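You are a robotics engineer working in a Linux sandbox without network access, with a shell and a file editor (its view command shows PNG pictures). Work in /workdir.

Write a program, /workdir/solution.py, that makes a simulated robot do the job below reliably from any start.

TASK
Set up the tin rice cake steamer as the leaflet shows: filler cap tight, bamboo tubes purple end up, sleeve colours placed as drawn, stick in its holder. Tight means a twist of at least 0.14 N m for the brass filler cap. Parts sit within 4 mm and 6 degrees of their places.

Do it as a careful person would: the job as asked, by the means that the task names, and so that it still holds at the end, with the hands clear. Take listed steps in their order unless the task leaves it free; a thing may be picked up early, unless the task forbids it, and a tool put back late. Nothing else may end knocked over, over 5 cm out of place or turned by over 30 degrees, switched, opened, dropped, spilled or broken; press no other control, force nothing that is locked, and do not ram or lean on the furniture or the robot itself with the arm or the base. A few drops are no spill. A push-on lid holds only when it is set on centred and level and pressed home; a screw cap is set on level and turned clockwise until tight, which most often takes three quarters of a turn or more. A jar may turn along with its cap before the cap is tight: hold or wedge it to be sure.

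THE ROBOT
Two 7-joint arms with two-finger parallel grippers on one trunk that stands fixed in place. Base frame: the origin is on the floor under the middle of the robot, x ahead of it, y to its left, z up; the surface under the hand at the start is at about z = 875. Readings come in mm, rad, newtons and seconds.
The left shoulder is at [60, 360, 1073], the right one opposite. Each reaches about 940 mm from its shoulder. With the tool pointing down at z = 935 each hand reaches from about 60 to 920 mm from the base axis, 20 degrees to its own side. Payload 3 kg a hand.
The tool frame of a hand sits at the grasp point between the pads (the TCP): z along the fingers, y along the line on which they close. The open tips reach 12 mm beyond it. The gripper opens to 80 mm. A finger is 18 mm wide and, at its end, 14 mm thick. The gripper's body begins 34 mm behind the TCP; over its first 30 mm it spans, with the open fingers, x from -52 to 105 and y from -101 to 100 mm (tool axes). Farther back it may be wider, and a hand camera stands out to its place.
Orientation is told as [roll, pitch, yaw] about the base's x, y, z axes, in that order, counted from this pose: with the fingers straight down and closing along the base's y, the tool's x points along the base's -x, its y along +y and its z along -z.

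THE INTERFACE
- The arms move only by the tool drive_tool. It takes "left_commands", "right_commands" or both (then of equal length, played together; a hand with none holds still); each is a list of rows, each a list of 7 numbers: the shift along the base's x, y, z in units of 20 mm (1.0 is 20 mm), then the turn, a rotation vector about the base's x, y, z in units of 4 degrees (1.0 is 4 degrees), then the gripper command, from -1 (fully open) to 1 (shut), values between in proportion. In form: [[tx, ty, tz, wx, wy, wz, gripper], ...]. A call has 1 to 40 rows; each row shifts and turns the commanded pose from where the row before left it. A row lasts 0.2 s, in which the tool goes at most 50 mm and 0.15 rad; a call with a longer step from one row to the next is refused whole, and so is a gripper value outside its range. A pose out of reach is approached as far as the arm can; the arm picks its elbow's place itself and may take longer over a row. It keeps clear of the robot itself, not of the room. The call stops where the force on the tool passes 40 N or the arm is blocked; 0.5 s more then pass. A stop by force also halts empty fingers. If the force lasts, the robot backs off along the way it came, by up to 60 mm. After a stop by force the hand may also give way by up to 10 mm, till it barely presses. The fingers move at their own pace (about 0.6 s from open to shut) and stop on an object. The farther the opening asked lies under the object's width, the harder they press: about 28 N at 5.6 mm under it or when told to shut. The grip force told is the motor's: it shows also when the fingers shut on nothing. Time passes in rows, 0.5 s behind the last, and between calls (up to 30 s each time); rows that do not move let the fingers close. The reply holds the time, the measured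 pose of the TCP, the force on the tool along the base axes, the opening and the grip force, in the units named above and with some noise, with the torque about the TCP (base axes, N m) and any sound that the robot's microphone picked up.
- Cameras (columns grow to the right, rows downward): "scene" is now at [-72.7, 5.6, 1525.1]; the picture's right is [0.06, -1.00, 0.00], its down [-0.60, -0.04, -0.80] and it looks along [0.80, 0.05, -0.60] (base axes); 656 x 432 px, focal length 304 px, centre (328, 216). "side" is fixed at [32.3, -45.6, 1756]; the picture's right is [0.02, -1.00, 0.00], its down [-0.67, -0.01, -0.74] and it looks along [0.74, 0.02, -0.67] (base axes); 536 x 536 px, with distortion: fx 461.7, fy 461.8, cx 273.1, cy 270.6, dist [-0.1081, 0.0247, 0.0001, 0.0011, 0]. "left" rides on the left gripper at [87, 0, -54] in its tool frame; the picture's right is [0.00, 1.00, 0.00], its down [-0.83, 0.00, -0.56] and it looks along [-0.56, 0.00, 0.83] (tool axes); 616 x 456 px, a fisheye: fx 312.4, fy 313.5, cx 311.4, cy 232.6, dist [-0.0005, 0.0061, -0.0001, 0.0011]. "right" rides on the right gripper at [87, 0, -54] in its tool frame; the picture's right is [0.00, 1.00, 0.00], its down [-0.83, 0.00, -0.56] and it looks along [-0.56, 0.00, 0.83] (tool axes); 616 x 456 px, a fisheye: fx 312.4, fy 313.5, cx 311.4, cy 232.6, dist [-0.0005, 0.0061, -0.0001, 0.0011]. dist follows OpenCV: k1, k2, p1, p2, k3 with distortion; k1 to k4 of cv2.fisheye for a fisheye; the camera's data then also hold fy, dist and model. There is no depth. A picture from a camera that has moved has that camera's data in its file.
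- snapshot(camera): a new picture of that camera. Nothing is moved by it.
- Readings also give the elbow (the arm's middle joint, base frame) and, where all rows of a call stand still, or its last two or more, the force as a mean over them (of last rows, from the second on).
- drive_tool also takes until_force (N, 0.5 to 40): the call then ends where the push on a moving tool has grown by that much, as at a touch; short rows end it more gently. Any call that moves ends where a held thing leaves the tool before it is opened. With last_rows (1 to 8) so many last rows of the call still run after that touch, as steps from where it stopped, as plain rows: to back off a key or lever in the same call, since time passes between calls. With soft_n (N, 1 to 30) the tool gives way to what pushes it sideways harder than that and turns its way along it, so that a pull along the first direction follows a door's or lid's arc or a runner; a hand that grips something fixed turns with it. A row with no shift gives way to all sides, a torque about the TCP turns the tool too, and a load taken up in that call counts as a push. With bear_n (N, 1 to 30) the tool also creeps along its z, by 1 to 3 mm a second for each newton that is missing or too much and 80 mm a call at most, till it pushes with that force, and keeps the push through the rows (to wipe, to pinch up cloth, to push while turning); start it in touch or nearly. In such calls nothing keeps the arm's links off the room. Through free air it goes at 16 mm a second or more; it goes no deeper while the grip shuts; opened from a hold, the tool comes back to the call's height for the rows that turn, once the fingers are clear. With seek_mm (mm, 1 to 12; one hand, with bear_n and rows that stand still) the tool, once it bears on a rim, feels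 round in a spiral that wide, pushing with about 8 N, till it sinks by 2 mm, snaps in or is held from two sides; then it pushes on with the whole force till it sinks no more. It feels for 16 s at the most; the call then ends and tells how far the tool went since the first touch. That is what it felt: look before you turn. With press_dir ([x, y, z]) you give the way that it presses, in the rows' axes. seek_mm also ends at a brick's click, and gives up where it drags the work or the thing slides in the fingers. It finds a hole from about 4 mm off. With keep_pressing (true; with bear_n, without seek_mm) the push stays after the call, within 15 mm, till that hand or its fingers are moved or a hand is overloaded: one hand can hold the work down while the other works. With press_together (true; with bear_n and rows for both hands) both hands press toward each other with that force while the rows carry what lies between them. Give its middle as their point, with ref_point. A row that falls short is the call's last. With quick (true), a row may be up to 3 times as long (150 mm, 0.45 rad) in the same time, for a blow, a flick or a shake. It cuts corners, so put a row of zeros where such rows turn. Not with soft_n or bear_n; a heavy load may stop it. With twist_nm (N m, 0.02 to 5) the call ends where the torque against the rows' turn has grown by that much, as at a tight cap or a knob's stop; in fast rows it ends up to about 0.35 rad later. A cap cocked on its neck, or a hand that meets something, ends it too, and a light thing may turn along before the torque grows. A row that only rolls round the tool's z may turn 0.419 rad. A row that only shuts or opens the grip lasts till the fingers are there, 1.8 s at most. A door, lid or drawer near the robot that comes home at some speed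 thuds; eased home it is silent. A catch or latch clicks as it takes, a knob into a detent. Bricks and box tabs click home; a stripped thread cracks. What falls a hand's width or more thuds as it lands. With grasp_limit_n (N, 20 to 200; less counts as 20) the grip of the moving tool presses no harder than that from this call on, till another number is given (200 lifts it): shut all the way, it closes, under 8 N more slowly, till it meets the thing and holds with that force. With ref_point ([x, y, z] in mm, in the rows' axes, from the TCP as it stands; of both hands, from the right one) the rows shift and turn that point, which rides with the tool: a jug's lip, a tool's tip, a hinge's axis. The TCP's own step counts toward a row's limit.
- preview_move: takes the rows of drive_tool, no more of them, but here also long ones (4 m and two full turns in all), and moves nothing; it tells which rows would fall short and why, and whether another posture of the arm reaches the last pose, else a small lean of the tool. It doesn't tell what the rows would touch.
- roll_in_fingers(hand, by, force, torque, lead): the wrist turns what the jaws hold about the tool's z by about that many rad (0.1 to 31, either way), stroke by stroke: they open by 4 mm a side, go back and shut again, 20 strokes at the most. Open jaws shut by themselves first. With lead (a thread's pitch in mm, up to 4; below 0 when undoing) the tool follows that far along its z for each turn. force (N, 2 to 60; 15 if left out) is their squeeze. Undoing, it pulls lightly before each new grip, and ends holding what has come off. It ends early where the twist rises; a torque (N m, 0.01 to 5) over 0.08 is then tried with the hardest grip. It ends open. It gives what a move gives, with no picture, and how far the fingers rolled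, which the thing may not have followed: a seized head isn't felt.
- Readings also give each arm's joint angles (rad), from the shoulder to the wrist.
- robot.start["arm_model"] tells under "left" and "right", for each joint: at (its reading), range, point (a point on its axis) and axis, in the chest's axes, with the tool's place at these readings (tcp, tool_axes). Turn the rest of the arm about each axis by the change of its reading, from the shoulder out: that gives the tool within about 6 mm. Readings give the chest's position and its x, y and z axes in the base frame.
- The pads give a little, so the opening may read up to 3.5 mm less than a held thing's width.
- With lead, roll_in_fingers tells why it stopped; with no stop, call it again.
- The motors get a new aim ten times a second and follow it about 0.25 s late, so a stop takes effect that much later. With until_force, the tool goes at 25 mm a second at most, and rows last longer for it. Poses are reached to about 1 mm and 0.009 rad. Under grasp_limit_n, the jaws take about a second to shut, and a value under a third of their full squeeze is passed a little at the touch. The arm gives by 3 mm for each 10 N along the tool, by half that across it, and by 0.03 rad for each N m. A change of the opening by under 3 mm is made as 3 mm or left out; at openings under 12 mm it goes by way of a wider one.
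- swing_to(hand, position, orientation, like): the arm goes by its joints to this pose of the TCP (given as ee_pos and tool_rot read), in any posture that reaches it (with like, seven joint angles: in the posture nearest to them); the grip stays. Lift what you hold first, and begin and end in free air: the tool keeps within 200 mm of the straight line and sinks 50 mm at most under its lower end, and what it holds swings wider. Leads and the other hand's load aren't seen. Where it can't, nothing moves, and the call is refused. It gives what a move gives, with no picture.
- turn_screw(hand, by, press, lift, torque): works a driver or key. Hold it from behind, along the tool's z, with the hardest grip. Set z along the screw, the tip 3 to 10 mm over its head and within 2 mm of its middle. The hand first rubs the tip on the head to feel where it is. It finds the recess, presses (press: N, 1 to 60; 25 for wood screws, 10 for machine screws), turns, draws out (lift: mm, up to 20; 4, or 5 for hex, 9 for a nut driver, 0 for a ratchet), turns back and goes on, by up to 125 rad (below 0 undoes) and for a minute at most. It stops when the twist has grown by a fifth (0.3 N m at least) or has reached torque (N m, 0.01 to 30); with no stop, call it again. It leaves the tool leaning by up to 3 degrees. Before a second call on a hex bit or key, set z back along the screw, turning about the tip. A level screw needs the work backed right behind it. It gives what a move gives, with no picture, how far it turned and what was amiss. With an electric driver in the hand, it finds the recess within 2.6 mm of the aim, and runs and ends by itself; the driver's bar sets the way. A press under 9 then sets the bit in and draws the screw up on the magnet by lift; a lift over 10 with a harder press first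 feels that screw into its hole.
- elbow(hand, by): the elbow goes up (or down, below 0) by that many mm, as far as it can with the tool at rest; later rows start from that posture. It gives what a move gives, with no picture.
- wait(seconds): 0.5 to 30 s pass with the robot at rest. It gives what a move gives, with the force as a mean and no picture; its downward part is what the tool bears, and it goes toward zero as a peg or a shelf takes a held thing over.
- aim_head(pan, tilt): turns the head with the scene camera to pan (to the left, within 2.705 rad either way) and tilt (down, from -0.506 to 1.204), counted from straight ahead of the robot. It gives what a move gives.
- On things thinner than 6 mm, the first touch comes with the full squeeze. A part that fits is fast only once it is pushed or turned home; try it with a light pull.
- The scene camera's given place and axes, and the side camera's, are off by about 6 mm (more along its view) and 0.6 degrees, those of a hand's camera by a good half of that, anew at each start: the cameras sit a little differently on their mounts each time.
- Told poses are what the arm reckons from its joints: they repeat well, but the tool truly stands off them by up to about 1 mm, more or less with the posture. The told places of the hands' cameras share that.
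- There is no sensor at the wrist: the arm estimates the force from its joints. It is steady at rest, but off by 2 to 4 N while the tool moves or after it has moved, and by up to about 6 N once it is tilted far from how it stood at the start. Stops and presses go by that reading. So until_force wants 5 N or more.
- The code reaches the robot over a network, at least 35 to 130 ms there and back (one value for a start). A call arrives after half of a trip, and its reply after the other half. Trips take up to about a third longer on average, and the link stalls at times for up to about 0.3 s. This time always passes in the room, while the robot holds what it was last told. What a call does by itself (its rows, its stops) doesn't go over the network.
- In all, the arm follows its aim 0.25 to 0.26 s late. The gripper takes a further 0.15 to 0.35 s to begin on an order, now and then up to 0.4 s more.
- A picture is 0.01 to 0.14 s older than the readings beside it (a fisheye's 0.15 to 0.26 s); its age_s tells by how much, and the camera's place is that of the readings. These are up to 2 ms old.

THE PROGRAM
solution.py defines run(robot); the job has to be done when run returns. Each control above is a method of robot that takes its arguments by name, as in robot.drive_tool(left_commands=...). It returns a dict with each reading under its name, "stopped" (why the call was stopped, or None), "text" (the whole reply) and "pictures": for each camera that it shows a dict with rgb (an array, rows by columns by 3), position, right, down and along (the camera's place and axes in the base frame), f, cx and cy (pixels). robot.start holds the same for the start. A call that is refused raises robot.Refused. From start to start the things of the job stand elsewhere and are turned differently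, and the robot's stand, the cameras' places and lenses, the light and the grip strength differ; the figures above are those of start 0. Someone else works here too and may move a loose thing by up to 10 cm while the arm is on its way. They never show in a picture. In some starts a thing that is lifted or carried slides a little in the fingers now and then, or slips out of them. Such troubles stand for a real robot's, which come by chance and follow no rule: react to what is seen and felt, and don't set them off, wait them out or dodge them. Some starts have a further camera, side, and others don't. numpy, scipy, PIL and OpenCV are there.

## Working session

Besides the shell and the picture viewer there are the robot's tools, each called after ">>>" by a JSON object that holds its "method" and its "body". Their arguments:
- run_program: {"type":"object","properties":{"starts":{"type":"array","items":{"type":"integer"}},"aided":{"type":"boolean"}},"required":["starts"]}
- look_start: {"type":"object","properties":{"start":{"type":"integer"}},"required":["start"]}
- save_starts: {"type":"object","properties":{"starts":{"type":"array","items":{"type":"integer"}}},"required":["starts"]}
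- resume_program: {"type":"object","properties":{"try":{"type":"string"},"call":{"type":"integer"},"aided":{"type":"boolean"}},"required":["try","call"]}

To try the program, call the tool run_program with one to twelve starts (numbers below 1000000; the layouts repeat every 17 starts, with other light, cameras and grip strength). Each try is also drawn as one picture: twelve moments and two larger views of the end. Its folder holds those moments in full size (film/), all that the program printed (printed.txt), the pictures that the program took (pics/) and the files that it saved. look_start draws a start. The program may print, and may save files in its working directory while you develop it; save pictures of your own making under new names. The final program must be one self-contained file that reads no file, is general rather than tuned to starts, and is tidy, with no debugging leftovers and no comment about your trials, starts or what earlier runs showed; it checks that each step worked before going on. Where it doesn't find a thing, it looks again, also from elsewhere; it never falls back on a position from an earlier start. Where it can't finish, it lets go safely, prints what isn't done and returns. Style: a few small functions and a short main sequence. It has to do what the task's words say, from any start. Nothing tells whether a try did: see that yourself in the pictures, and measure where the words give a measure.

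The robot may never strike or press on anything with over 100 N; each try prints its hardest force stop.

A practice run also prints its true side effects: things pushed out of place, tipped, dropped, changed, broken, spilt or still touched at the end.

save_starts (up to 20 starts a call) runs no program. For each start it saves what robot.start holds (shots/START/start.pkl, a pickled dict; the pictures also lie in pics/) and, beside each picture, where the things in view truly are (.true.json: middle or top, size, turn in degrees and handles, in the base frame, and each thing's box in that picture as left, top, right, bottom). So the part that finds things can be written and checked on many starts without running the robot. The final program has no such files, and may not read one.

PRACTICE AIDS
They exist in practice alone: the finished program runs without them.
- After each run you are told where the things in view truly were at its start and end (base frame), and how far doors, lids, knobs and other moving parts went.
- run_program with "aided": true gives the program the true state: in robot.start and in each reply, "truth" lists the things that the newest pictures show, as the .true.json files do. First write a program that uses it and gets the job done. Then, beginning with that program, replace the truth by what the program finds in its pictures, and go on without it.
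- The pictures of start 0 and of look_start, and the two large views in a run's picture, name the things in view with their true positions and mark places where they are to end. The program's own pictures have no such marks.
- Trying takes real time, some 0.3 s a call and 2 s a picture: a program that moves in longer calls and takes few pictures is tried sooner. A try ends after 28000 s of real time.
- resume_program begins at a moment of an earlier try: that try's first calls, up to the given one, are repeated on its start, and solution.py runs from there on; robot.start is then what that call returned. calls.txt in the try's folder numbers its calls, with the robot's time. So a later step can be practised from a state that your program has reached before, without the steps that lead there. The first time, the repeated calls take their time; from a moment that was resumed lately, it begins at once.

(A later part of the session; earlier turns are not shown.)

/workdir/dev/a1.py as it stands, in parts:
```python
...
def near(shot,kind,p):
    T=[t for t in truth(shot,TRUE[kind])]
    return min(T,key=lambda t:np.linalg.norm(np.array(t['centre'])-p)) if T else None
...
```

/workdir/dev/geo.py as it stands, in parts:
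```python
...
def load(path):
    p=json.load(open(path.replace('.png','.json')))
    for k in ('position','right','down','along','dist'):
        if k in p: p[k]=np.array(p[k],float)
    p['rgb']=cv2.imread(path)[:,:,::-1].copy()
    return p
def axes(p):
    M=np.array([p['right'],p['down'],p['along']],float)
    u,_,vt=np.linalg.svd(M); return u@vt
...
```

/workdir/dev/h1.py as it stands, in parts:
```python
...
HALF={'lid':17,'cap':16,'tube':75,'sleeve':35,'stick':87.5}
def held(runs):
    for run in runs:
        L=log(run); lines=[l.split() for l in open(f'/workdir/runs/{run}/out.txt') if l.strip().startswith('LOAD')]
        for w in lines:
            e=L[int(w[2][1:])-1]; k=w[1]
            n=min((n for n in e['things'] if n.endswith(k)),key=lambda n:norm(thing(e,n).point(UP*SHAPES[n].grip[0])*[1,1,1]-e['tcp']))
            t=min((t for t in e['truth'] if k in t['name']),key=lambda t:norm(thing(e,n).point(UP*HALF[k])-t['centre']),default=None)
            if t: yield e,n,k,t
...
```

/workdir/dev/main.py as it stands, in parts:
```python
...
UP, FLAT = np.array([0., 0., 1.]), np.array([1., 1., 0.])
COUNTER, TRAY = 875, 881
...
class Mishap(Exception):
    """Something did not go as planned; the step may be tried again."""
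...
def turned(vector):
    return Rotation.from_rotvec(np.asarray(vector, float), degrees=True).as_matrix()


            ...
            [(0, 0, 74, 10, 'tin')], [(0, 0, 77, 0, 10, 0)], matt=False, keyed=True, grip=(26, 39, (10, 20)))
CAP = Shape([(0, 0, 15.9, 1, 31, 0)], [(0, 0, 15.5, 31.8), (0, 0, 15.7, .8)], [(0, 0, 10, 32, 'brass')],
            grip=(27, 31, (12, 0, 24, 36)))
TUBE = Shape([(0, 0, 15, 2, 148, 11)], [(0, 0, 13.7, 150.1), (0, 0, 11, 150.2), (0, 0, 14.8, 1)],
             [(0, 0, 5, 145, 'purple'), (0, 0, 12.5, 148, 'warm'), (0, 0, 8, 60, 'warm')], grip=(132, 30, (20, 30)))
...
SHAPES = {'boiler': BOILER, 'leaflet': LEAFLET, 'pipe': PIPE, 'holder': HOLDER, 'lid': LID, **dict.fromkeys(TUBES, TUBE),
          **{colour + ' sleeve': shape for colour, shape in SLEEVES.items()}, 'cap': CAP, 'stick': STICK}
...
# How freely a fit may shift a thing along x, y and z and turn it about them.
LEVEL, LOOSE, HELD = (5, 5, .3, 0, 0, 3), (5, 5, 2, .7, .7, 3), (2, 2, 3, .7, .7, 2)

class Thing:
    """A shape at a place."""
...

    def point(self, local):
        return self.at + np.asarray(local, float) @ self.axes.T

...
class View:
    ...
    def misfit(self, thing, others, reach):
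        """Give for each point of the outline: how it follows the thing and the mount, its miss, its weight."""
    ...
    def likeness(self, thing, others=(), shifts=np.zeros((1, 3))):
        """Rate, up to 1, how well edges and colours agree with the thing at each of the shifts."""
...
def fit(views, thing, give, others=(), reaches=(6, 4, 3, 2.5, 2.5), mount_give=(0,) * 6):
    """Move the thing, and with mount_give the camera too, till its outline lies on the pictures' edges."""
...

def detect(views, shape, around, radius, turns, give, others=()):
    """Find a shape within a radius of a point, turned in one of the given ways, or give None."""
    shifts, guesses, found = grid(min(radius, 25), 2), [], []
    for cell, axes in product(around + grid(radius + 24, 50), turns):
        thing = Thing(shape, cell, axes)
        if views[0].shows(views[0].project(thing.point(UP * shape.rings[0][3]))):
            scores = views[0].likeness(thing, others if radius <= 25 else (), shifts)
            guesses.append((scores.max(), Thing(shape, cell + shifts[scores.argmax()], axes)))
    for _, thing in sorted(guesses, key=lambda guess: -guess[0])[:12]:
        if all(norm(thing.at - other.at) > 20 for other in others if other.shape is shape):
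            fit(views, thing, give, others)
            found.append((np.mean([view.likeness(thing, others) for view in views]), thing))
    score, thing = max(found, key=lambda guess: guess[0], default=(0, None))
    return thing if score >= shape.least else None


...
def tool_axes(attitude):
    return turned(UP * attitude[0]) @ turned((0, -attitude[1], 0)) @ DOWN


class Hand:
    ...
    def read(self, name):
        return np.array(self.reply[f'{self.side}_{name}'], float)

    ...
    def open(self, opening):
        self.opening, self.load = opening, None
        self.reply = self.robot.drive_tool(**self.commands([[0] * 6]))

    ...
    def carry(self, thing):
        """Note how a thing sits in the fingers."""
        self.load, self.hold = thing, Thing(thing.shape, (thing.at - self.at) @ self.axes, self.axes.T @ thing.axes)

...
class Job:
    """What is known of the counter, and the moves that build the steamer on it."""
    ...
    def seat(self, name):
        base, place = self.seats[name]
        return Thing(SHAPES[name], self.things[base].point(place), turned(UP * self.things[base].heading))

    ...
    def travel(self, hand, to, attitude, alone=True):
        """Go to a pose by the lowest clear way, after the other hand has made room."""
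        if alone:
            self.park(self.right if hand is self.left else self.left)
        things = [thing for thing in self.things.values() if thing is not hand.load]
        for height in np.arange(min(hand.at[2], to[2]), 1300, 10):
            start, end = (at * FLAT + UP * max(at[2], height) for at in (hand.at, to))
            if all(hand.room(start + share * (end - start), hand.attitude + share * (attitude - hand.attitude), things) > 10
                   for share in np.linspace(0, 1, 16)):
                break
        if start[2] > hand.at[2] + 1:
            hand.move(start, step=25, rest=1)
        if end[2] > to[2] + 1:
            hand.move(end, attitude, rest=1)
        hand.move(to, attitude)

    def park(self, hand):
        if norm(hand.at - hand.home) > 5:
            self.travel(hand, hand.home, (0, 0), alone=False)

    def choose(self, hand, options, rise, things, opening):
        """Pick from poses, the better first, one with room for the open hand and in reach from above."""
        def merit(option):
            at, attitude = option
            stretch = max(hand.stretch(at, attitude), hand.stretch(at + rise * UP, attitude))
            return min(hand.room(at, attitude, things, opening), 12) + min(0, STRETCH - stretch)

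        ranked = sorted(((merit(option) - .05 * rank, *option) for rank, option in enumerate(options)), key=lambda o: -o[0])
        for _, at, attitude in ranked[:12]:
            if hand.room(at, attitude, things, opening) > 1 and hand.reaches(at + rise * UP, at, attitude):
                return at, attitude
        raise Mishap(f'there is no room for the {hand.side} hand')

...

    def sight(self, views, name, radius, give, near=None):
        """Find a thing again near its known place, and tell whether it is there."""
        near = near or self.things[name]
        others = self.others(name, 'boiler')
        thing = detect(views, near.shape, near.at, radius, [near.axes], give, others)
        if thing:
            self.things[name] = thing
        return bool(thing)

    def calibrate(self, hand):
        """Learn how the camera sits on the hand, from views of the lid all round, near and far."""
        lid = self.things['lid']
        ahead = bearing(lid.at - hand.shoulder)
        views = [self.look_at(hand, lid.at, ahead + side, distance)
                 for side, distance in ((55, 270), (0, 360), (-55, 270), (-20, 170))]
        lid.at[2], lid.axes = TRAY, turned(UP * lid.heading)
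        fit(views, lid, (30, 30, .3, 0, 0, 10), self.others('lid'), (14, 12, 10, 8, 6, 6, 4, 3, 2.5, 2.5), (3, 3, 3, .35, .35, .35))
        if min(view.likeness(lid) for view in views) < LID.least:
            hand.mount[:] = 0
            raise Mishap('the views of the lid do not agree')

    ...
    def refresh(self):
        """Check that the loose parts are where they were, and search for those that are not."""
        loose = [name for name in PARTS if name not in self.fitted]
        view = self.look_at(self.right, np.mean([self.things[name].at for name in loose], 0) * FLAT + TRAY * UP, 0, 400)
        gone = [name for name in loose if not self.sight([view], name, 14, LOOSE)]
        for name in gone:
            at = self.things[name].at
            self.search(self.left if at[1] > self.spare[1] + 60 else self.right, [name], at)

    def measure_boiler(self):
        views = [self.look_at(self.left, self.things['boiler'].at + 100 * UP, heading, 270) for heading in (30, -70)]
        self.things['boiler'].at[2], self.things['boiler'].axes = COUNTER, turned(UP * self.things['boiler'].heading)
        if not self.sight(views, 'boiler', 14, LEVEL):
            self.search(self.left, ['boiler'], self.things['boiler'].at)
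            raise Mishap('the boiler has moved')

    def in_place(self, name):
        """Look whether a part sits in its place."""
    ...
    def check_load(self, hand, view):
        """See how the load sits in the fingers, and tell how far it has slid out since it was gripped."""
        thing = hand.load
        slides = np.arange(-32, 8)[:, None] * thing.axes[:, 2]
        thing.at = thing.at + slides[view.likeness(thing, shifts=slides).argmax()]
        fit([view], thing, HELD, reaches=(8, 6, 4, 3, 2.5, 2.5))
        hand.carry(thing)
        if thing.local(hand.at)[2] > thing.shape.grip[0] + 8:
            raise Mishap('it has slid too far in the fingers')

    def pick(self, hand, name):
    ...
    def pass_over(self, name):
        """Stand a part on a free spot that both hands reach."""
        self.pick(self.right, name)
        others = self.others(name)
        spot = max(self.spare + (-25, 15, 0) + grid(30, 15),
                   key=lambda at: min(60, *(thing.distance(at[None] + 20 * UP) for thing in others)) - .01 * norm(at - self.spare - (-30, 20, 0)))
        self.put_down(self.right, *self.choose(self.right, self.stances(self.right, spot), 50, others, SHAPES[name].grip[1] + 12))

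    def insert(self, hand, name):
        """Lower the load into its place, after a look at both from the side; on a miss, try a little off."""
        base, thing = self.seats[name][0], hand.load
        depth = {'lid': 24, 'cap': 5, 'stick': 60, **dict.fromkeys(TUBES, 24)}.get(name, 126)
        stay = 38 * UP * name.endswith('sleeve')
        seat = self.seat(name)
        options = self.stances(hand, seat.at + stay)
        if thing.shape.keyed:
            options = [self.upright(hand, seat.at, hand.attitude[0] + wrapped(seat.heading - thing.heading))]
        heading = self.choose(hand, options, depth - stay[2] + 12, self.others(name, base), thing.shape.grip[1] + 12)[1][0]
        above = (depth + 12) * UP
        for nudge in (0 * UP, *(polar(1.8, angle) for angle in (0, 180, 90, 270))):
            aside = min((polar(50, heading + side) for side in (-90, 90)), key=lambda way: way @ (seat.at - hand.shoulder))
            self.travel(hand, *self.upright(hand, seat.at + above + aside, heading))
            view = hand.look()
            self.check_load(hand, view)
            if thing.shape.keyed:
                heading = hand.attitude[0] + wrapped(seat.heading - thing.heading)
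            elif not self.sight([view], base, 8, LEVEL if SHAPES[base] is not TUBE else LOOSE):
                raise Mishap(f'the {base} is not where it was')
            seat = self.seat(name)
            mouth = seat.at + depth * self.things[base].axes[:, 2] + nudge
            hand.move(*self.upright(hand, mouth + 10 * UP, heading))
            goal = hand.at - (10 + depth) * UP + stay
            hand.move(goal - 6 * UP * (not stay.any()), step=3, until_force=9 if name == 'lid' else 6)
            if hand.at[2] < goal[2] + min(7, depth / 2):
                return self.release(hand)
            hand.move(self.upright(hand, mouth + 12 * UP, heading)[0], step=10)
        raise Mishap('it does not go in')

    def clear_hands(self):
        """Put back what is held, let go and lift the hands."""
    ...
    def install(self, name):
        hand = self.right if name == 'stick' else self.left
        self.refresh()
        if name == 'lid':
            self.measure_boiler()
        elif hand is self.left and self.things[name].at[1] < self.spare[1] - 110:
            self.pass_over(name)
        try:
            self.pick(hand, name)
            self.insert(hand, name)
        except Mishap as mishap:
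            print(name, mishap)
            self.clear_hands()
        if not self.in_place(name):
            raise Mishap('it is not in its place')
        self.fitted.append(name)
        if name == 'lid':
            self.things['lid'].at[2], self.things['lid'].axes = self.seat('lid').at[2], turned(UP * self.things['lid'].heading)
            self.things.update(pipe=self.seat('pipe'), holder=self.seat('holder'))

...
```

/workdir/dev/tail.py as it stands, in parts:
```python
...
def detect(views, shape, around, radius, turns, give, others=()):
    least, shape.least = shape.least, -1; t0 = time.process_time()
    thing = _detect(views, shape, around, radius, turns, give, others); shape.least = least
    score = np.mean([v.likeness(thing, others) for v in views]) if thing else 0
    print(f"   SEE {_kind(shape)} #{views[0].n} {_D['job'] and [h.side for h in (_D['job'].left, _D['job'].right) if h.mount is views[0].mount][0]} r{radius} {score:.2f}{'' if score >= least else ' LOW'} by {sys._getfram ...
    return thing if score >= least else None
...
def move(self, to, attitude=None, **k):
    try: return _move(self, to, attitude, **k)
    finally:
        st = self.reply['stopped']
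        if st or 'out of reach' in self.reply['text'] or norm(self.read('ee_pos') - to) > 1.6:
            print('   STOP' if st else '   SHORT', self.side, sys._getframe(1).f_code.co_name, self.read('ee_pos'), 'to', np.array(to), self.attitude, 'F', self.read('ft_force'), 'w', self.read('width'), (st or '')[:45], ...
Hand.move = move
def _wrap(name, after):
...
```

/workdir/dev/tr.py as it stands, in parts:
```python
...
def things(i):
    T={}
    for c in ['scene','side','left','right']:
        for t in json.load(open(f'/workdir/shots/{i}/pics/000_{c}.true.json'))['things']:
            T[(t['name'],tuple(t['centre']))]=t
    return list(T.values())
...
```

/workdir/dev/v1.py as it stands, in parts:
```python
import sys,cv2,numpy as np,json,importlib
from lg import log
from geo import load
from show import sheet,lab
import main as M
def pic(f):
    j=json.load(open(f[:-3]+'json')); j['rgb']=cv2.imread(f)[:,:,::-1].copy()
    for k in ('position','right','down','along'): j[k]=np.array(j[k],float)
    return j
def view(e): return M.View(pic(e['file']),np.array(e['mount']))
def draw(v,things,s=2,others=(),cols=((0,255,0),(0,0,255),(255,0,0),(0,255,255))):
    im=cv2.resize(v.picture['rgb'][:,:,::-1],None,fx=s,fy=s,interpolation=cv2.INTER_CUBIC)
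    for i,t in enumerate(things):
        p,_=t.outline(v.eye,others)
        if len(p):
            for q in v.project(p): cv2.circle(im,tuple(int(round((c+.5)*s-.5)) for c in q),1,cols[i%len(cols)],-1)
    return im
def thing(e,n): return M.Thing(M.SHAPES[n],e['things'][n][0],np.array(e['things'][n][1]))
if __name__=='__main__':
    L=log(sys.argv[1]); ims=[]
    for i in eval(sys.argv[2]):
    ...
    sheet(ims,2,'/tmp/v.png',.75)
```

```bash
cd /workdir
python3 - <<'E'
import re
s=open('dev/main.py').read()
def rep(a,b):
    global s
    assert s.count(a)==1,(s.count(a),a)
    s=s.replace(a,b)
rep("[(0, 0, 10, 32, 'brass')]","[(0, 0, 9, 20, 'brass')]")
rep("(2, 2, 3, .7, .7, 2)","(3, 3, 3, .7, .7, 2)")
rep('''        thing = hand.load
        slides = np.arange(-32, 8)[:, None] * thing.axes[:, 2]
        thing.at = thing.at + slides[view.likeness(thing, shifts=slides).argmax()]
        fit([view], thing, HELD, reaches=(8, 6, 4, 3, 2.5, 2.5))
        hand.carry(thing)
''','''        thing, guesses = hand.load, []
        slides = np.arange(-32, 8)[:, None] * thing.axes[:, 2]
        for ahead in (-4, 0, 4):
            guess = Thing(thing.shape, thing.at + ahead * np.cross(hand.axes[:, 1], thing.axes[:, 2]), thing.axes)
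            guess.at += slides[view.likeness(guess, shifts=slides).argmax()]
            fit([view], guess, HELD, reaches=(8, 6, 4, 3, 2.5, 2.5))
            misses, weights = view.misfit(guess, (), 3).T[12:]
            guesses.append((np.mean(weights / (1 + misses ** 2)), guess.at, guess.axes))
        _, thing.at, thing.axes = max(guesses, key=lambda guess: guess[0])
        hand.carry(thing)
''')
rep('''        if alone:
            self.park(self.right if hand is self.left else self.left)
''','''        if alone:
            self.make_way(hand)
''')
rep('''    def choose(self''','''    def make_way(self, hand):
        self.park(self.right if hand is self.left else self.left)

    def choose(self''')
rep('''        ranked = sorted(''','''        self.make_way(hand)
        ranked = sorted(''')
rep('''        gone = [name for name in loose if not self.sight([view], name, 14, LOOSE)]
''','''        gone = [name for name in loose if not self.sight([view], name, 14, LEVEL, self.things[name].standing(TRAY))]
''')
rep('''    def point(self, local):''','''    def standing(self, height):
        return Thing(self.shape, self.at * FLAT + height * UP, turned(UP * self.heading))

    def point(self, local):''')
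rep('''        self.things['boiler'].at[2], self.things['boiler'].axes = COUNTER, turned(UP * self.things['boiler'].heading)
        if not self.sight(views, 'boiler', 14, LEVEL):''','''        if not self.sight(views, 'boiler', 14, LEVEL, self.things['boiler'].standing(COUNTER)):''')
rep('''        lid = self.things['lid']
        ahead''','''        lid = self.things['lid'] = self.things['lid'].standing(TRAY)
        ahead''')
rep('''        lid.at[2], lid.axes = TRAY, turned(UP * lid.heading)
''','')
rep('''            self.things['lid'].at[2], self.things['lid'].axes = self.seat('lid').at[2], turned(UP * self.things['lid'].heading)
''','''            self.things['lid'] = self.things['lid'].standing(self.seat('lid').at[2])
''')
rep('''        self.refresh()
        if name == 'lid':
            self.measure_boiler()
        elif hand is self.left and self.things[name].at[1] < self.spare[1] - 110:
            self.pass_over(name)
        try:
            self.pick(hand, name)
            self.insert(hand, name)
        except Mishap as mishap:
            print(name, mishap)
            self.clear_hands()
        if not self.in_place(name):
            raise Mishap('it is not in its place')
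''','''        if norm((self.things[name].at - self.seat(name).at) * FLAT) > 30 or not self.in_place(name):
            if name == 'lid':
                self.measure_boiler()
            self.refresh()
            if hand is self.left and name != 'lid' and self.things[name].at[1] < self.spare[1] - 110:
                self.pass_over(name)
            self.pick(hand, name)
            self.insert(hand, name)
            if not self.in_place(name):
                raise Mishap('it is not in its place')
''')
# thresholds
rep('''def detect(views, shape, around, radius, turns, give, others=()):''','''def detect(views, shape, around, radius, turns, give, others=(), doubt=1):''')
rep("return thing if score >= shape.least else None","return thing if score >= shape.least * doubt else None")
rep("def sight(self, views, name, radius, give, near=None):","def sight(self, views, name, radius, give, near=None, doubt=1):")
rep("[near.axes], give, others)","[near.axes], give, others, doubt)")
rep("LEVEL if SHAPES[base] is not TUBE else LOOSE):","LEVEL if SHAPES[base] is not TUBE else LOOSE, doubt=.7):")
open('dev/main.py','w').write(s)
t=open('dev/tail.py').read()
t=t.replace("def detect(views, shape, around, radius, turns, give, others=()):\n    least, shape.least = shape.least, -1","def detect(views, shape, around, radius, turns, give, others=(), doubt=1):\n    least, shape.least = shape.least, -1")
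t=t.replace("shape.least = least\n","shape.least = least; least *= doubt\n")
t=t.replace("        st = self.reply['stopped']\n","        st = self.reply['stopped']\n        if any(w in self.reply['text'].lower() for w in ('thud', 'crack', 'click', 'sound', 'hear')): print('   SOUND', [l for l in self.reply['text'].split('\\n') if any(w in l.lower() for w in ('thud', 'crack', 'click', 'sound', 'hear'))])\n")
open('dev/tail.py','w').write(t)
E
dev/build; dev/py - <<'E'
from h1 import *
import main
class H: pass
R={}
rng=np.random.default_rng(1)
for e,n,k,t in held(['025_start2','025_start5']):
    v=view(e); F=turned(UP*e['att'][0])
    for p in range(4):
        d=F@[rng.uniform(-5,5),0,rng.uniform(-3,10)]*(p>0)
        h=H(); h.load=thing(e,n); h.load.at+=d; h.axes=tool_axes(e['att']); h.at=np.array(e['tcp']); h.carry=lambda t:0
        try: Job.check_load(None,h,v)
        except Mishap: pass
        R.setdefault((k,e['hand']),[]).append((h.load.point(UP*HALF[k])-t['centre'])@F)
for key in sorted(R): a=np.array(R[key]); print(key,len(a),a.mean(0),a.std(0),abs(a).max(0))
E
```

```text
777 dev/main.py
('cap', 'left') 16 [-0.4  0.2 -0. ] [0.3 0.2 0.2] [1.1 0.3 0.3]
('cap', 'right') 8 [-0.8 -0.3  0.8] [0.3 0.5 0.3] [1.4 0.8 1.1]
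('lid', 'left') 16 [-0.5 -0.1  0.6] [0.4 0.2 0.5] [1.  0.3 1.1]
('sleeve', 'left') 48 [-0.2 -0.6  0.2] [0.9 0.3 0.4] [3.7 1.  2.4]
('sleeve', 'right') 24 [0.1 0.  0.4] [0.7 0.6 0.3] [1.  0.8 0.9]
('stick', 'right') 16 [ 0.3 -0.1  0.5] [0.7 0.6 0.2] [1.5 1.2 0.9]
('tube', 'left') 48 [ 0.6 -0.9  0.2] [0.3 0.2 0.2] [1.2 1.2 0.6]
('tube', 'right') 24 [ 0.5 -0.1  0.7] [1.1 0.6 0.3] [2.1 1.  1.1]
```

>>> {"method": "run_program", "body": {"starts": [0,1,3,4,6,7,8,9,10,11,12,13], "aided": true}}

```text
start 0: the program ran to its end; ended at 838 s after 453 calls; force stops 0; side effects: none; picture: runs/026_start0/film.png
truly, at the start (base frame, mm): tin steamer boiler middle [735.0, 253.0, 935.0], turned -95.0 degrees; tin nozzle lid middle [743.0, -6.0, 898.0], turned -53.0 degrees; bamboo tube middle [803.0, -155.0, 956.0], turned -88.0 degrees; cloth grip sleeve middle [701.0, -194.0, 916.0], turned -88.0 degrees; bamboo tube middle [805.0, -211.0, 956.0], turned -88.0 degrees; cloth grip sleeve middle [703.0, -258.0, 916.0], turned -88.0 degrees; bamboo tube middle [807.0, -267.0, 956.0], turned -88.0 degrees; cloth grip sleeve middle [699.0, -130.0, 916.0], turned -88.0 degrees; push stick middle [807.0, -313.0, 969.0], turned -88.0 degrees; brass filler cap middle [708.0, -312.0, 897.0], turned -88.0 degrees; steamer parts tray middle [747.0, -124.0, 892.0], turned -88.0 degrees; ice block middle [911.0, 188.0, 896.0], turned -180.0 degrees
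truly, at the end (base frame, mm): tin steamer boiler middle [735.0, 251.0, 935.0], turned -95.0 degrees; tin nozzle lid middle [735.0, 250.0, 990.0], turned -95.0 degrees; bamboo tube middle [759.0, 294.0, 1058.0], turned 8.0 degrees; cloth grip sleeve middle [686.0, 254.0, 1042.0], turned -54.0 degrees; bamboo tube middle [752.0, 203.0, 1058.0], turned 15.0 degrees; cloth grip sleeve middle [752.0, 203.0, 1042.0], turned -12.0 degrees; bamboo tube middle [685.0, 254.0, 1058.0], turned 23.0 degrees; cloth grip sleeve middle [759.0, 294.0, 1042.0], turned -58.0 degrees; push stick middle [667.0, 183.0, 986.0], turned -50.0 degrees; brass filler cap middle [790.0, 246.0, 1000.0], turned 15.0 degrees; steamer leaflet middle [733.0, 616.0, 1008.0], turned -90.0 degrees
truly, parts that move: bowl cabinet left drawer slides from 0 (shut) to 328 (open) mm: 0 at the start, 0 to 0 on the way, 0 at the end; bowl cabinet right drawer slides from 0 (shut) to 328 (open) mm: 0 at the start, 0 to 0 on the way, 0 at the end; ice crusher lid turns from 0 (shut) to 110 (open) degrees: -0 at the start, -0 to -0 on the way, -0 at the end
['The steamer is set up.'] The steamer is set up.

start 1: the program ran to its end; ended at 805 s after 453 calls; force stops 0; side effects: none; picture: runs/026_start1/film.png
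truly, at the start (base frame, mm): tin steamer boiler middle [737.0, 242.0, 935.0], turned -86.0 degrees; tin nozzle lid middle [742.0, -6.0, 898.0], turned -54.0 degrees; bamboo tube middle [801.0, -156.0, 956.0], turned -89.0 degrees; cloth grip sleeve middle [698.0, -195.0, 916.0], turned -89.0 degrees; bamboo tube middle [802.0, -212.0, 956.0], turned -89.0 degrees; cloth grip sleeve middle [700.0, -259.0, 916.0], turned -89.0 degrees; bamboo tube middle [803.0, -268.0, 956.0], turned -89.0 degrees; cloth grip sleeve middle [697.0, -131.0, 916.0], turned -89.0 degrees; push stick middle [802.0, -314.0, 969.0], turned -89.0 degrees; brass filler cap middle [704.0, -312.0, 897.0], turned -89.0 degrees; ice block middle [911.0, 188.0, 896.0], turned -180.0 degrees; ice block middle [935.0, 140.0, 896.0], turned -180.0 degrees; ice tub middle [935.0, 165.0, 890.0], turned -180.0 degrees; ice block middle [959.0, 188.0, 896.0], turned -180.0 degrees
truly, at the end (base frame, mm): tin steamer boiler middle [737.0, 242.0, 935.0], turned -87.0 degrees; tin nozzle lid middle [737.0, 241.0, 990.0], turned -86.0 degrees; bamboo tube middle [755.0, 288.0, 1058.0], turned 8.0 degrees; cloth grip sleeve middle [686.0, 238.0, 1042.0], turned -67.0 degrees; bamboo tube middle [761.0, 198.0, 1058.0], turned 26.0 degrees; cloth grip sleeve middle [762.0, 198.0, 1042.0], turned -143.0 degrees; bamboo tube middle [687.0, 238.0, 1058.0], turned 21.0 degrees; cloth grip sleeve middle [756.0, 288.0, 1042.0], turned -57.0 degrees; push stick middle [679.0, 164.0, 986.0], turned -52.0 degrees; brass filler cap middle [792.0, 245.0, 1000.0], turned 176.0 degrees; steamer leaflet middle [727.0, 605.0, 1008.0], turned -91.0 degrees
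truly, parts that move: bowl cabinet left drawer slides from 0 (shut) to 328 (open) mm: 0 at the start, 0 to 0 on the way, 0 at the end; baking cabinet right drawer slides from 0 (shut) to 328 (open) mm: 0 at the start, 0 to 0 on the way, 0 at the end; bowl cabinet right drawer slides from 0 (shut) to 328 (open) mm: 0 at the start, 0 to 0 on the way, 0 at the end; ice crusher lid turns from 0 (shut) to 110 (open) degrees: -0 at the start, -0 to -0 on the way, -0 at the end
['The steamer is set up.'] The steamer is set up.

start 3: the program ran to its end; ended at 929 s after 546 calls; force stops 0; side effects: none; picture: runs/026_start3/film.png
truly, at the start (base frame, mm): tin steamer boiler middle [738.0, 192.0, 935.0], turned -85.0 degrees; tin nozzle lid middle [740.0, -62.0, 898.0], turned -55.0 degrees; bamboo tube middle [795.0, -213.0, 956.0], turned -90.0 degrees; cloth grip sleeve middle [692.0, -249.0, 916.0], turned -90.0 degrees; bamboo tube middle [795.0, -269.0, 956.0], turned -90.0 degrees; cloth grip sleeve middle [692.0, -313.0, 916.0], turned -90.0 degrees; bamboo tube middle [795.0, -325.0, 956.0], turned -90.0 degrees; cloth grip sleeve middle [692.0, -185.0, 916.0], turned -90.0 degrees; push stick middle [793.0, -372.0, 969.0], turned -90.0 degrees; brass filler cap middle [695.0, -367.0, 897.0], turned -90.0 degrees; steamer parts tray middle [740.0, -180.0, 892.0], turned -90.0 degrees; drinking glass middle [910.0, -235.0, 918.0], turned 180.0 degrees
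truly, at the end (base frame, mm): tin steamer boiler middle [739.0, 190.0, 935.0], turned -86.0 degrees; tin nozzle lid middle [738.0, 189.0, 990.0], turned -84.0 degrees; bamboo tube middle [755.0, 236.0, 1058.0], turned 6.0 degrees; cloth grip sleeve middle [692.0, -249.0, 916.0], turned -90.0 degrees; bamboo tube middle [764.0, 147.0, 1058.0], turned 24.0 degrees; cloth grip sleeve middle [692.0, -313.0, 916.0], turned -90.0 degrees; bamboo tube middle [688.0, 184.0, 1058.0], turned 9.0 degrees; cloth grip sleeve middle [732.0, -126.0, 902.0], turned -145.0 degrees; push stick middle [795.0, -371.0, 968.0], turned -90.0 degrees; brass filler cap middle [793.0, 194.0, 1000.0], turned 176.0 degrees; steamer leaflet middle [744.0, 567.0, 1008.0], turned -92.0 degrees; steamer parts tray middle [740.0, -180.0, 892.0], turned -90.0 degrees
truly, parts that move: bowl cabinet left drawer slides from 0 (shut) to 328 (open) mm: 0 at the start, 0 to 0 on the way, 0 at the end; baking cabinet right drawer slides from 0 (shut) to 328 (open) mm: 0 at the start, 0 to 0 on the way, 0 at the end; ice crusher lid turns from 0 (shut) to 110 (open) degrees: -0 at the start, -0 to -0 on the way, -0 at the end; bowl cabinet right drawer slides from 0 (shut) to 328 (open) mm: 0 at the start, 0 to 0 on the way, 0 at the end
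['put in the yellow sleeve: the left arm did not get through', 'put in the yellow sleeve: the left arm did not get through', 'put in the yellow sleeve: the right hand cannot look there', 'put in the yellow sleeve: the right hand cannot look there', 'put in the yellow sleeve: the right hand cannot look there', 'Not done: put in the yellow sleeve, and all that follows it.'] Not done: put in the yellow sleeve, and all that follows it.

start 4: the program ran to its end; ended at 982 s after 534 calls; force stops 0; side effects: none; picture: runs/026_start4/film.png
truly, at the start (base frame, mm): tin steamer boiler middle [670.0, 188.0, 935.0], turned -84.0 degrees; tin nozzle lid middle [688.0, -63.0, 898.0], turned -58.0 degrees; bamboo tube middle [736.0, -217.0, 956.0], turned -93.0 degrees; cloth grip sleeve middle [631.0, -248.0, 916.0], turned -93.0 degrees; bamboo tube middle [733.0, -273.0, 956.0], turned -93.0 degrees; cloth grip sleeve middle [628.0, -312.0, 916.0], turned -93.0 degrees; bamboo tube middle [730.0, -329.0, 956.0], turned -93.0 degrees; cloth grip sleeve middle [634.0, -184.0, 916.0], turned -93.0 degrees; push stick middle [726.0, -375.0, 969.0], turned -93.0 degrees; brass filler cap middle [628.0, -366.0, 897.0], turned -93.0 degrees
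truly, at the end (base frame, mm): tin steamer boiler middle [672.0, 186.0, 935.0], turned -85.0 degrees; tin nozzle lid middle [671.0, 186.0, 990.0], turned -85.0 degrees; bamboo tube middle [688.0, 232.0, 1058.0], turned 5.0 degrees; cloth grip sleeve middle [620.0, 182.0, 1042.0], turned -51.0 degrees; bamboo tube middle [695.0, 142.0, 1058.0], turned 22.0 degrees; cloth grip sleeve middle [695.0, 143.0, 1042.0], turned -45.0 degrees; bamboo tube middle [620.0, 182.0, 1058.0], turned 18.0 degrees; cloth grip sleeve middle [688.0, 233.0, 1042.0], turned -67.0 degrees; push stick middle [618.0, 109.0, 987.0], turned -52.0 degrees; brass filler cap middle [727.0, 191.0, 1000.0], turned -156.0 degrees; steamer leaflet middle [678.0, 578.0, 1008.0], turned -87.0 degrees; steamer parts tray middle [682.0, -181.0, 892.0], turned -93.0 degrees
truly, parts that move: bowl cabinet left drawer slides from 0 (shut) to 328 (open) mm: 0 at the start, 0 to 0 on the way, 0 at the end; bowl cabinet right drawer slides from 0 (shut) to 328 (open) mm: 0 at the start, 0 to 0 on the way, 0 at the end
['put in the right tube: the lid is not where it was', 'put in the right tube: the lid is not where it was', 'put in the yellow sleeve: it is no longer there', 'put in the yellow sleeve: it slipped out of the fingers', 'The steamer is set up.'] The steamer is set up.

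start 6: the program ran to its end; ended at 333 s after 212 calls; force stops 0; side effects: none; picture: runs/026_start6/film.png
truly, at the start (base frame, mm): tin steamer boiler middle [657.0, 251.0, 935.0], turned -91.0 degrees; tin nozzle lid middle [698.0, -5.0, 898.0], turned -59.0 degrees; bamboo tube middle [743.0, -159.0, 956.0], turned -94.0 degrees; cloth grip sleeve middle [637.0, -188.0, 916.0], turned -94.0 degrees; bamboo tube middle [739.0, -215.0, 956.0], turned -94.0 degrees; cloth grip sleeve middle [633.0, -252.0, 916.0], turned -94.0 degrees; bamboo tube middle [735.0, -271.0, 956.0], turned -94.0 degrees; cloth grip sleeve middle [642.0, -124.0, 916.0], turned -94.0 degrees; push stick middle [730.0, -317.0, 969.0], turned -94.0 degrees; brass filler cap middle [632.0, -306.0, 897.0], turned -94.0 degrees; steamer parts tray middle [690.0, -122.0, 892.0], turned -94.0 degrees
truly, at the end (base frame, mm): tin steamer boiler middle [657.0, 251.0, 935.0], turned -91.0 degrees; tin nozzle lid middle [657.0, 250.0, 990.0], turned -92.0 degrees; bamboo tube middle [743.0, -159.0, 956.0], turned -94.0 degrees; cloth grip sleeve middle [637.0, -188.0, 916.0], turned -94.0 degrees; bamboo tube middle [739.0, -215.0, 956.0], turned -94.0 degrees; cloth grip sleeve middle [633.0, -252.0, 916.0], turned -94.0 degrees; bamboo tube middle [735.0, -271.0, 956.0], turned -94.0 degrees; cloth grip sleeve middle [642.0, -124.0, 916.0], turned -94.0 degrees; push stick middle [732.0, -317.0, 968.0], turned -94.0 degrees; brass filler cap middle [616.0, -297.0, 897.0], turned -110.0 degrees; steamer leaflet middle [674.0, 617.0, 1008.0], turned -92.0 degrees; steamer parts tray middle [690.0, -122.0, 892.0], turned -94.0 degrees
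truly, parts that move: bowl cabinet left drawer slides from 0 (shut) to 328 (open) mm: 0 at the start, 0 to 0 on the way, 0 at the end; baking cabinet right drawer slides from 0 (shut) to 328 (open) mm: 0 at the start, 0 to 0 on the way, 0 at the end; bowl cabinet right drawer slides from 0 (shut) to 328 (open) mm: 0 at the start, 0 to 0 on the way, 0 at the end
['put on the cap: it is no longer there', 'put on the cap: it is no longer there', 'put on the cap: it is no longer there', 'put on the cap: it is no longer there', 'put on the cap: it is no longer there', 'Not done: put on the cap, and all that follows it.'] Not done: put on the cap, and all that follows it.

start 7: the program ran to its end; ended at 832 s after 421 calls; force stops 0; side effects: none; picture: runs/026_start7/film.png
truly, at the start (base frame, mm): tin steamer boiler middle [686.0, 253.0, 935.0], turned -96.0 degrees; tin nozzle lid middle [683.0, -9.0, 898.0], turned -57.0 degrees; bamboo tube middle [733.0, -161.0, 956.0], turned -92.0 degrees; cloth grip sleeve middle [629.0, -194.0, 916.0], turned -92.0 degrees; bamboo tube middle [732.0, -217.0, 956.0], turned -92.0 degrees; cloth grip sleeve middle [627.0, -258.0, 916.0], turned -92.0 degrees; bamboo tube middle [730.0, -273.0, 956.0], turned -92.0 degrees; cloth grip sleeve middle [631.0, -130.0, 916.0], turned -92.0 degrees; push stick middle [727.0, -319.0, 969.0], turned -92.0 degrees; brass filler cap middle [629.0, -312.0, 897.0], turned -92.0 degrees; steamer parts tray middle [679.0, -126.0, 892.0], turned -92.0 degrees
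truly, at the end (base frame, mm): tin steamer boiler middle [697.0, 233.0, 935.0], turned -112.0 degrees; tin nozzle lid middle [696.0, 233.0, 990.0], turned -111.0 degrees; bamboo tube middle [733.0, -161.0, 956.0], turned -92.0 degrees; cloth grip sleeve middle [629.0, -194.0, 916.0], turned -92.0 degrees; bamboo tube middle [732.0, -217.0, 956.0], turned -92.0 degrees; cloth grip sleeve middle [627.0, -258.0, 916.0], turned -92.0 degrees; bamboo tube middle [730.0, -273.0, 956.0], turned -92.0 degrees; cloth grip sleeve middle [631.0, -130.0, 916.0], turned -92.0 degrees; push stick middle [728.0, -319.0, 968.0], turned -92.0 degrees; brass filler cap middle [748.0, 212.0, 1000.0], turned 152.0 degrees; steamer leaflet middle [676.0, 608.0, 1008.0], turned -87.0 degrees; steamer parts tray middle [679.0, -126.0, 892.0], turned -92.0 degrees
truly, parts that move: bowl cabinet left drawer slides from 0 (shut) to 328 (open) mm: 0 at the start, 0 to 0 on the way, 0 at the end; bowl cabinet right drawer slides from 0 (shut) to 328 (open) mm: 0 at the start, 0 to 0 on the way, 0 at the end
['tighten the cap: it is not screwed down', 'tighten the cap: it is not screwed down', 'tighten the cap: it is not screwed down', 'tighten the cap: it is not screwed down', 'tighten the cap: it is not screwed down', 'Not done: tighten the cap, and all that follows it.'] POSTURE right [0.862, -0.464, -0.733, 2.049, -0.298, 1.452, 0.213]

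start 8: the program ran to its end; ended at 968 s after 530 calls; force stops 0; side effects: none; picture: runs/026_start8/film.png
truly, at the start (base frame, mm): tin steamer boiler middle [688.0, 307.0, 935.0], turned -89.0 degrees; tin nozzle lid middle [679.0, 39.0, 898.0], turned -54.0 degrees; bamboo tube middle [738.0, -111.0, 956.0], turned -89.0 degrees; cloth grip sleeve middle [636.0, -149.0, 916.0], turned -89.0 degrees; bamboo tube middle [739.0, -167.0, 956.0], turned -89.0 degrees; cloth grip sleeve middle [637.0, -213.0, 916.0], turned -89.0 degrees; bamboo tube middle [740.0, -223.0, 956.0], turned -89.0 degrees; cloth grip sleeve middle [634.0, -85.0, 916.0], turned -89.0 degrees; push stick middle [740.0, -269.0, 969.0], turned -89.0 degrees; brass filler cap middle [641.0, -267.0, 897.0], turned -89.0 degrees; ice block middle [861.0, 238.0, 896.0], turned 180.0 degrees; steamer parts tray middle [682.0, -79.0, 892.0], turned -89.0 degrees; ice block middle [885.0, 190.0, 896.0], turned 180.0 degrees
truly, at the end (base frame, mm): tin steamer boiler middle [689.0, 307.0, 935.0], turned -90.0 degrees; tin nozzle lid middle [688.0, 307.0, 990.0], turned -90.0 degrees; bamboo tube middle [709.0, 353.0, 1058.0], turned 26.0 degrees; cloth grip sleeve middle [637.0, 308.0, 1042.0], turned -51.0 degrees; bamboo tube middle [708.0, 262.0, 1058.0], turned 18.0 degrees; cloth grip sleeve middle [708.0, 261.0, 1042.0], turned 20.0 degrees; bamboo tube middle [638.0, 308.0, 1058.0], turned 27.0 degrees; cloth grip sleeve middle [709.0, 352.0, 1042.0], turned -154.0 degrees; push stick middle [627.0, 232.0, 986.0], turned -50.0 degrees; brass filler cap middle [744.0, 306.0, 1000.0], turned -11.0 degrees; steamer leaflet middle [698.0, 658.0, 1008.0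], turned -90.0 degrees
truly, parts that move: bowl cabinet left drawer slides from 0 (shut) to 328 (open) mm: 0 at the start, 0 to 0 on the way, 0 at the end; bowl cabinet right drawer slides from 0 (shut) to 328 (open) mm: 0 at the start, 0 to 0 on the way, 0 at the end; ice crusher lid turns from 0 (shut) to 110 (open) degrees: -0 at the start, -0 to -0 on the way, -0 at the end
['put on the lid: it slipped out of the fingers', 'put on the lid: it slipped out of the fingers', 'put in the left tube: it slipped out of the fingers', 'put in the yellow sleeve: it slipped out of the fingers', 'put in the blue sleeve: it slipped out of the fingers', 'The steamer is set up.'] The steamer is set up.

start 9: the program ran to its end; ended at 1319 s after 671 calls; force stops 0; side effects: none; picture: runs/026_start9/film.png
truly, at the start (base frame, mm): tin steamer boiler middle [669.0, 194.0, 935.0], turned -94.0 degrees; tin nozzle lid middle [678.0, -62.0, 898.0], turned -56.0 degrees; bamboo tube middle [730.0, -214.0, 956.0], turned -91.0 degrees; cloth grip sleeve middle [627.0, -248.0, 916.0], turned -91.0 degrees; bamboo tube middle [729.0, -270.0, 956.0], turned -91.0 degrees; cloth grip sleeve middle [625.0, -312.0, 916.0], turned -91.0 degrees; bamboo tube middle [728.0, -326.0, 956.0], turned -91.0 degrees; cloth grip sleeve middle [628.0, -184.0, 916.0], turned -91.0 degrees; push stick middle [726.0, -373.0, 969.0], turned -91.0 degrees; brass filler cap middle [627.0, -366.0, 897.0], turned -91.0 degrees; steamer parts tray middle [676.0, -180.0, 892.0], turned -91.0 degrees; ice block middle [861.0, 138.0, 896.0], turned -180.0 degrees; drinking glass middle [860.0, -235.0, 918.0], turned -180.0 degrees
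truly, at the end (base frame, mm): tin steamer boiler middle [662.0, 193.0, 935.0], turned -104.0 degrees; tin nozzle lid middle [661.0, 193.0, 990.0], turned -103.0 degrees; bamboo tube middle [730.0, -214.0, 956.0], turned -91.0 degrees; cloth grip sleeve middle [627.0, -248.0, 916.0], turned -91.0 degrees; bamboo tube middle [729.0, -270.0, 956.0], turned -91.0 degrees; cloth grip sleeve middle [625.0, -312.0, 916.0], turned -91.0 degrees; bamboo tube middle [728.0, -326.0, 956.0], turned -91.0 degrees; cloth grip sleeve middle [628.0, -184.0, 916.0], turned -91.0 degrees; push stick middle [727.0, -372.0, 968.0], turned -91.0 degrees; brass filler cap middle [716.0, 179.0, 1000.0], turned 161.0 degrees; steamer leaflet middle [674.0, 540.0, 1008.0], turned -87.0 degrees; steamer parts tray middle [676.0, -180.0, 892.0], turned -91.0 degrees
truly, parts that move: bowl cabinet left drawer slides from 0 (shut) to 328 (open) mm: 0 at the start, 0 to 0 on the way, 0 at the end; bowl cabinet right drawer slides from 0 (shut) to 328 (open) mm: 0 at the start, 0 to 0 on the way, 0 at the end
['tighten the cap: it is not screwed down', 'tighten the cap: it is not screwed down', 'tighten the cap: it is not screwed down', 'tighten the cap: it is not screwed down', 'tighten the cap: it is not screwed down', 'Not done: tighten the cap, and all that follows it.'] POSTURE right [-0.707, -0.386, 0.55, 2.053, 0.202, 1.426, -0.223]

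start 10: the program ran to its end; ended at 806 s after 445 calls; force stops 0; side effects: none; picture: runs/026_start10/film.png
truly, at the start (base frame, mm): tin steamer boiler middle [682.0, 203.0, 935.0], turned -95.0 degrees; tin nozzle lid middle [686.0, -53.0, 898.0], turned -57.0 degrees; bamboo tube middle [736.0, -206.0, 956.0], turned -92.0 degrees; cloth grip sleeve middle [632.0, -239.0, 916.0], turned -92.0 degrees; bamboo tube middle [735.0, -262.0, 956.0], turned -92.0 degrees; cloth grip sleeve middle [630.0, -303.0, 916.0], turned -92.0 degrees; bamboo tube middle [733.0, -318.0, 956.0], turned -92.0 degrees; cloth grip sleeve middle [634.0, -175.0, 916.0], turned -92.0 degrees; push stick middle [729.0, -364.0, 969.0], turned -92.0 degrees; brass filler cap middle [632.0, -357.0, 897.0], turned -92.0 degrees; steamer parts tray middle [682.0, -171.0, 892.0], turned -92.0 degrees
truly, at the end (base frame, mm): tin steamer boiler middle [681.0, 203.0, 935.0], turned -95.0 degrees; tin nozzle lid middle [680.0, 202.0, 990.0], turned -95.0 degrees; bamboo tube middle [705.0, 246.0, 1058.0], turned 7.0 degrees; cloth grip sleeve middle [631.0, 206.0, 1042.0], turned -59.0 degrees; bamboo tube middle [697.0, 155.0, 1058.0], turned 23.0 degrees; cloth grip sleeve middle [697.0, 154.0, 1042.0], turned 7.0 degrees; bamboo tube middle [630.0, 206.0, 1058.0], turned 21.0 degrees; cloth grip sleeve middle [705.0, 245.0, 1042.0], turned -49.0 degrees; push stick middle [615.0, 136.0, 987.0], turned -50.0 degrees; brass filler cap middle [736.0, 198.0, 1000.0], turned -164.0 degrees; steamer leaflet middle [678.0, 562.0, 1008.0], turned -86.0 degrees; steamer parts tray middle [683.0, -171.0, 892.0], turned -92.0 degrees
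truly, parts that move: bowl cabinet left drawer slides from 0 (shut) to 328 (open) mm: 0 at the start, 0 to 0 on the way, 0 at the end; bowl cabinet right drawer slides from 0 (shut) to 328 (open) mm: 0 at the start, 0 to 0 on the way, 0 at the end; ice crusher lid turns from 0 (shut) to 110 (open) degrees: -0 at the start, -0 to -0 on the way, -0 at the end
['The steamer is set up.'] The steamer is set up.

start 11: the program ran to its end; ended at 969 s after 540 calls; force stops 0; side effects: none; picture: runs/026_start11/film.png
truly, at the start (base frame, mm): tin steamer boiler middle [679.0, 196.0, 935.0], turned -96.0 degrees; tin nozzle lid middle [690.0, -62.0, 898.0], turned -55.0 degrees; bamboo tube middle [745.0, -213.0, 956.0], turned -90.0 degrees; cloth grip sleeve middle [642.0, -249.0, 916.0], turned -90.0 degrees; bamboo tube middle [745.0, -269.0, 956.0], turned -90.0 degrees; cloth grip sleeve middle [642.0, -313.0, 916.0], turned -90.0 degrees; bamboo tube middle [745.0, -325.0, 956.0], turned -90.0 degrees; cloth grip sleeve middle [642.0, -185.0, 916.0], turned -90.0 degrees; push stick middle [743.0, -371.0, 969.0], turned -90.0 degrees; brass filler cap middle [645.0, -367.0, 897.0], turned -90.0 degrees; steamer parts tray middle [690.0, -180.0, 892.0], turned -90.0 degrees
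truly, at the end (base frame, mm): tin steamer boiler middle [679.0, 196.0, 935.0], turned -97.0 degrees; tin nozzle lid middle [679.0, 197.0, 990.0], turned -97.0 degrees; bamboo tube middle [706.0, 239.0, 1058.0], turned 8.0 degrees; cloth grip sleeve middle [630.0, 204.0, 1042.0], turned -56.0 degrees; bamboo tube middle [694.0, 149.0, 1058.0], turned 15.0 degrees; cloth grip sleeve middle [694.0, 150.0, 1042.0], turned -2.0 degrees; bamboo tube middle [629.0, 203.0, 1058.0], turned 13.0 degrees; cloth grip sleeve middle [706.0, 239.0, 1042.0], turned -46.0 degrees; push stick middle [611.0, 132.0, 987.0], turned -47.0 degrees; brass filler cap middle [734.0, 190.0, 1000.0], turned 178.0 degrees; steamer leaflet middle [677.0, 545.0, 1008.0], turned -89.0 degrees; steamer parts tray middle [690.0, -180.0, 892.0], turned -90.0 degrees
truly, parts that move: bowl cabinet left drawer slides from 0 (shut) to 328 (open) mm: 0 at the start, 0 to 0 on the way, 0 at the end; bowl cabinet right drawer slides from 0 (shut) to 328 (open) mm: 0 at the start, 0 to 0 on the way, 0 at the end
['put in the stick: it is no longer there', 'put in the stick: the fingers met something', 'put in the stick: it is no longer there', 'put in the stick: it is no longer there', 'put in the stick: it is no longer there', 'The steamer is set up.'] POSTURE right [-2.08, 0.55, 2.279, 2.033, -0.403, 1.496, 0.311]

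start 12: the program ran to its end; ended at 834 s after 426 calls; force stops 0; side effects: none; picture: runs/026_start12/film.png
truly, at the start (base frame, mm): tin steamer boiler middle [665.0, 245.0, 935.0], turned -90.0 degrees; tin nozzle lid middle [690.0, -12.0, 898.0], turned -55.0 degrees; bamboo tube middle [745.0, -163.0, 956.0], turned -90.0 degrees; cloth grip sleeve middle [642.0, -199.0, 916.0], turned -90.0 degrees; bamboo tube middle [745.0, -219.0, 956.0], turned -90.0 degrees; cloth grip sleeve middle [642.0, -263.0, 916.0], turned -90.0 degrees; bamboo tube middle [745.0, -275.0, 956.0], turned -90.0 degrees; cloth grip sleeve middle [642.0, -135.0, 916.0], turned -90.0 degrees; push stick middle [743.0, -321.0, 969.0], turned -90.0 degrees; brass filler cap middle [645.0, -317.0, 897.0], turned -90.0 degrees; ice block middle [861.0, 188.0, 896.0], turned -180.0 degrees; ice block middle [885.0, 140.0, 896.0], turned -180.0 degrees; steamer parts tray middle [690.0, -130.0, 892.0], turned -90.0 degrees; ice tub middle [885.0, 165.0, 890.0], turned -180.0 degrees; ice block middle [909.0, 188.0, 896.0], turned -180.0 degrees; melamine bowl middle [885.0, 325.0, 903.0], turned -180.0 degrees
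truly, at the end (base frame, mm): tin steamer boiler middle [675.0, 228.0, 935.0], turned -108.0 degrees; tin nozzle lid middle [674.0, 228.0, 990.0], turned -108.0 degrees; bamboo tube middle [745.0, -163.0, 956.0], turned -90.0 degrees; cloth grip sleeve middle [642.0, -199.0, 916.0], turned -90.0 degrees; bamboo tube middle [745.0, -219.0, 956.0], turned -90.0 degrees; cloth grip sleeve middle [642.0, -263.0, 916.0], turned -90.0 degrees; bamboo tube middle [745.0, -275.0, 956.0], turned -90.0 degrees; cloth grip sleeve middle [642.0, -135.0, 916.0], turned -90.0 degrees; push stick middle [745.0, -321.0, 968.0], turned -90.0 degrees; brass filler cap middle [727.0, 211.0, 1000.0], turned 171.0 degrees; steamer leaflet middle [695.0, 628.0, 1008.0], turned -90.0 degrees; steamer parts tray middle [690.0, -130.0, 892.0], turned -90.0 degrees
truly, parts that move: bowl cabinet left drawer slides from 0 (shut) to 328 (open) mm: 0 at the start, 0 to 0 on the way, 0 at the end; bowl cabinet right drawer slides from 0 (shut) to 328 (open) mm: 0 at the start, 0 to 0 on the way, 0 at the end
['tighten the cap: it is not screwed down', 'tighten the cap: it is not screwed down', 'tighten the cap: it is not screwed down', 'tighten the cap: it is not screwed down', 'tighten the cap: it is not screwed down', 'Not done: tighten the cap, and all that follows it.'] POSTURE right [-0.745, -0.393, 0.586, 2.049, 0.206, 1.428, -0.216]

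start 13: the program ran to its end; ended at 1075 s after 612 calls; force stops 0; side effects: none; picture: runs/026_start13/film.png
truly, at the start (base frame, mm): tin steamer boiler middle [659.0, 211.0, 935.0], turned -91.0 degrees; tin nozzle lid middle [681.0, -65.0, 898.0], turned -52.0 degrees; bamboo tube middle [744.0, -212.0, 956.0], turned -87.0 degrees; cloth grip sleeve middle [643.0, -254.0, 916.0], turned -87.0 degrees; bamboo tube middle [747.0, -268.0, 956.0], turned -87.0 degrees; cloth grip sleeve middle [646.0, -318.0, 916.0], turned -87.0 degrees; bamboo tube middle [750.0, -324.0, 956.0], turned -87.0 degrees; cloth grip sleeve middle [639.0, -190.0, 916.0], turned -87.0 degrees; push stick middle [751.0, -371.0, 969.0], turned -87.0 degrees; brass filler cap middle [652.0, -372.0, 897.0], turned -87.0 degrees; steamer parts tray middle [687.0, -182.0, 892.0], turned -87.0 degrees
truly, at the end (base frame, mm): tin steamer boiler middle [658.0, 210.0, 935.0], turned -93.0 degrees; tin nozzle lid middle [658.0, 211.0, 990.0], turned -94.0 degrees; bamboo tube middle [683.0, 254.0, 1058.0], turned 14.0 degrees; cloth grip sleeve middle [609.0, 213.0, 1042.0], turned -51.0 degrees; bamboo tube middle [676.0, 164.0, 1058.0], turned 10.0 degrees; cloth grip sleeve middle [676.0, 164.0, 1042.0], turned -2.0 degrees; bamboo tube middle [609.0, 213.0, 1058.0], turned 37.0 degrees; cloth grip sleeve middle [683.0, 254.0, 1042.0], turned -65.0 degrees; push stick middle [592.0, 142.0, 987.0], turned -43.0 degrees; brass filler cap middle [713.0, 207.0, 1000.0], turned -16.0 degrees; steamer leaflet middle [690.0, 550.0, 1008.0], turned -90.0 degrees; steamer parts tray middle [686.0, -175.0, 892.0], turned -87.0 degrees
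truly, parts that move: bowl cabinet left drawer slides from 0 (shut) to 328 (open) mm: 0 at the start, 0 to 0 on the way, 0 at the end; bowl cabinet right drawer slides from 0 (shut) to 328 (open) mm: 0 at the start, 0 to 0 on the way, 0 at the end
['put in the stick: it is no longer there', 'put in the stick: it is no longer there', 'put in the stick: it is no longer there', 'put in the stick: it is not in its place', 'put in the stick: the fingers met something', 'Not done: put in the stick, and all that follows it.'] Not done: put in the stick, and all that follows it.
```

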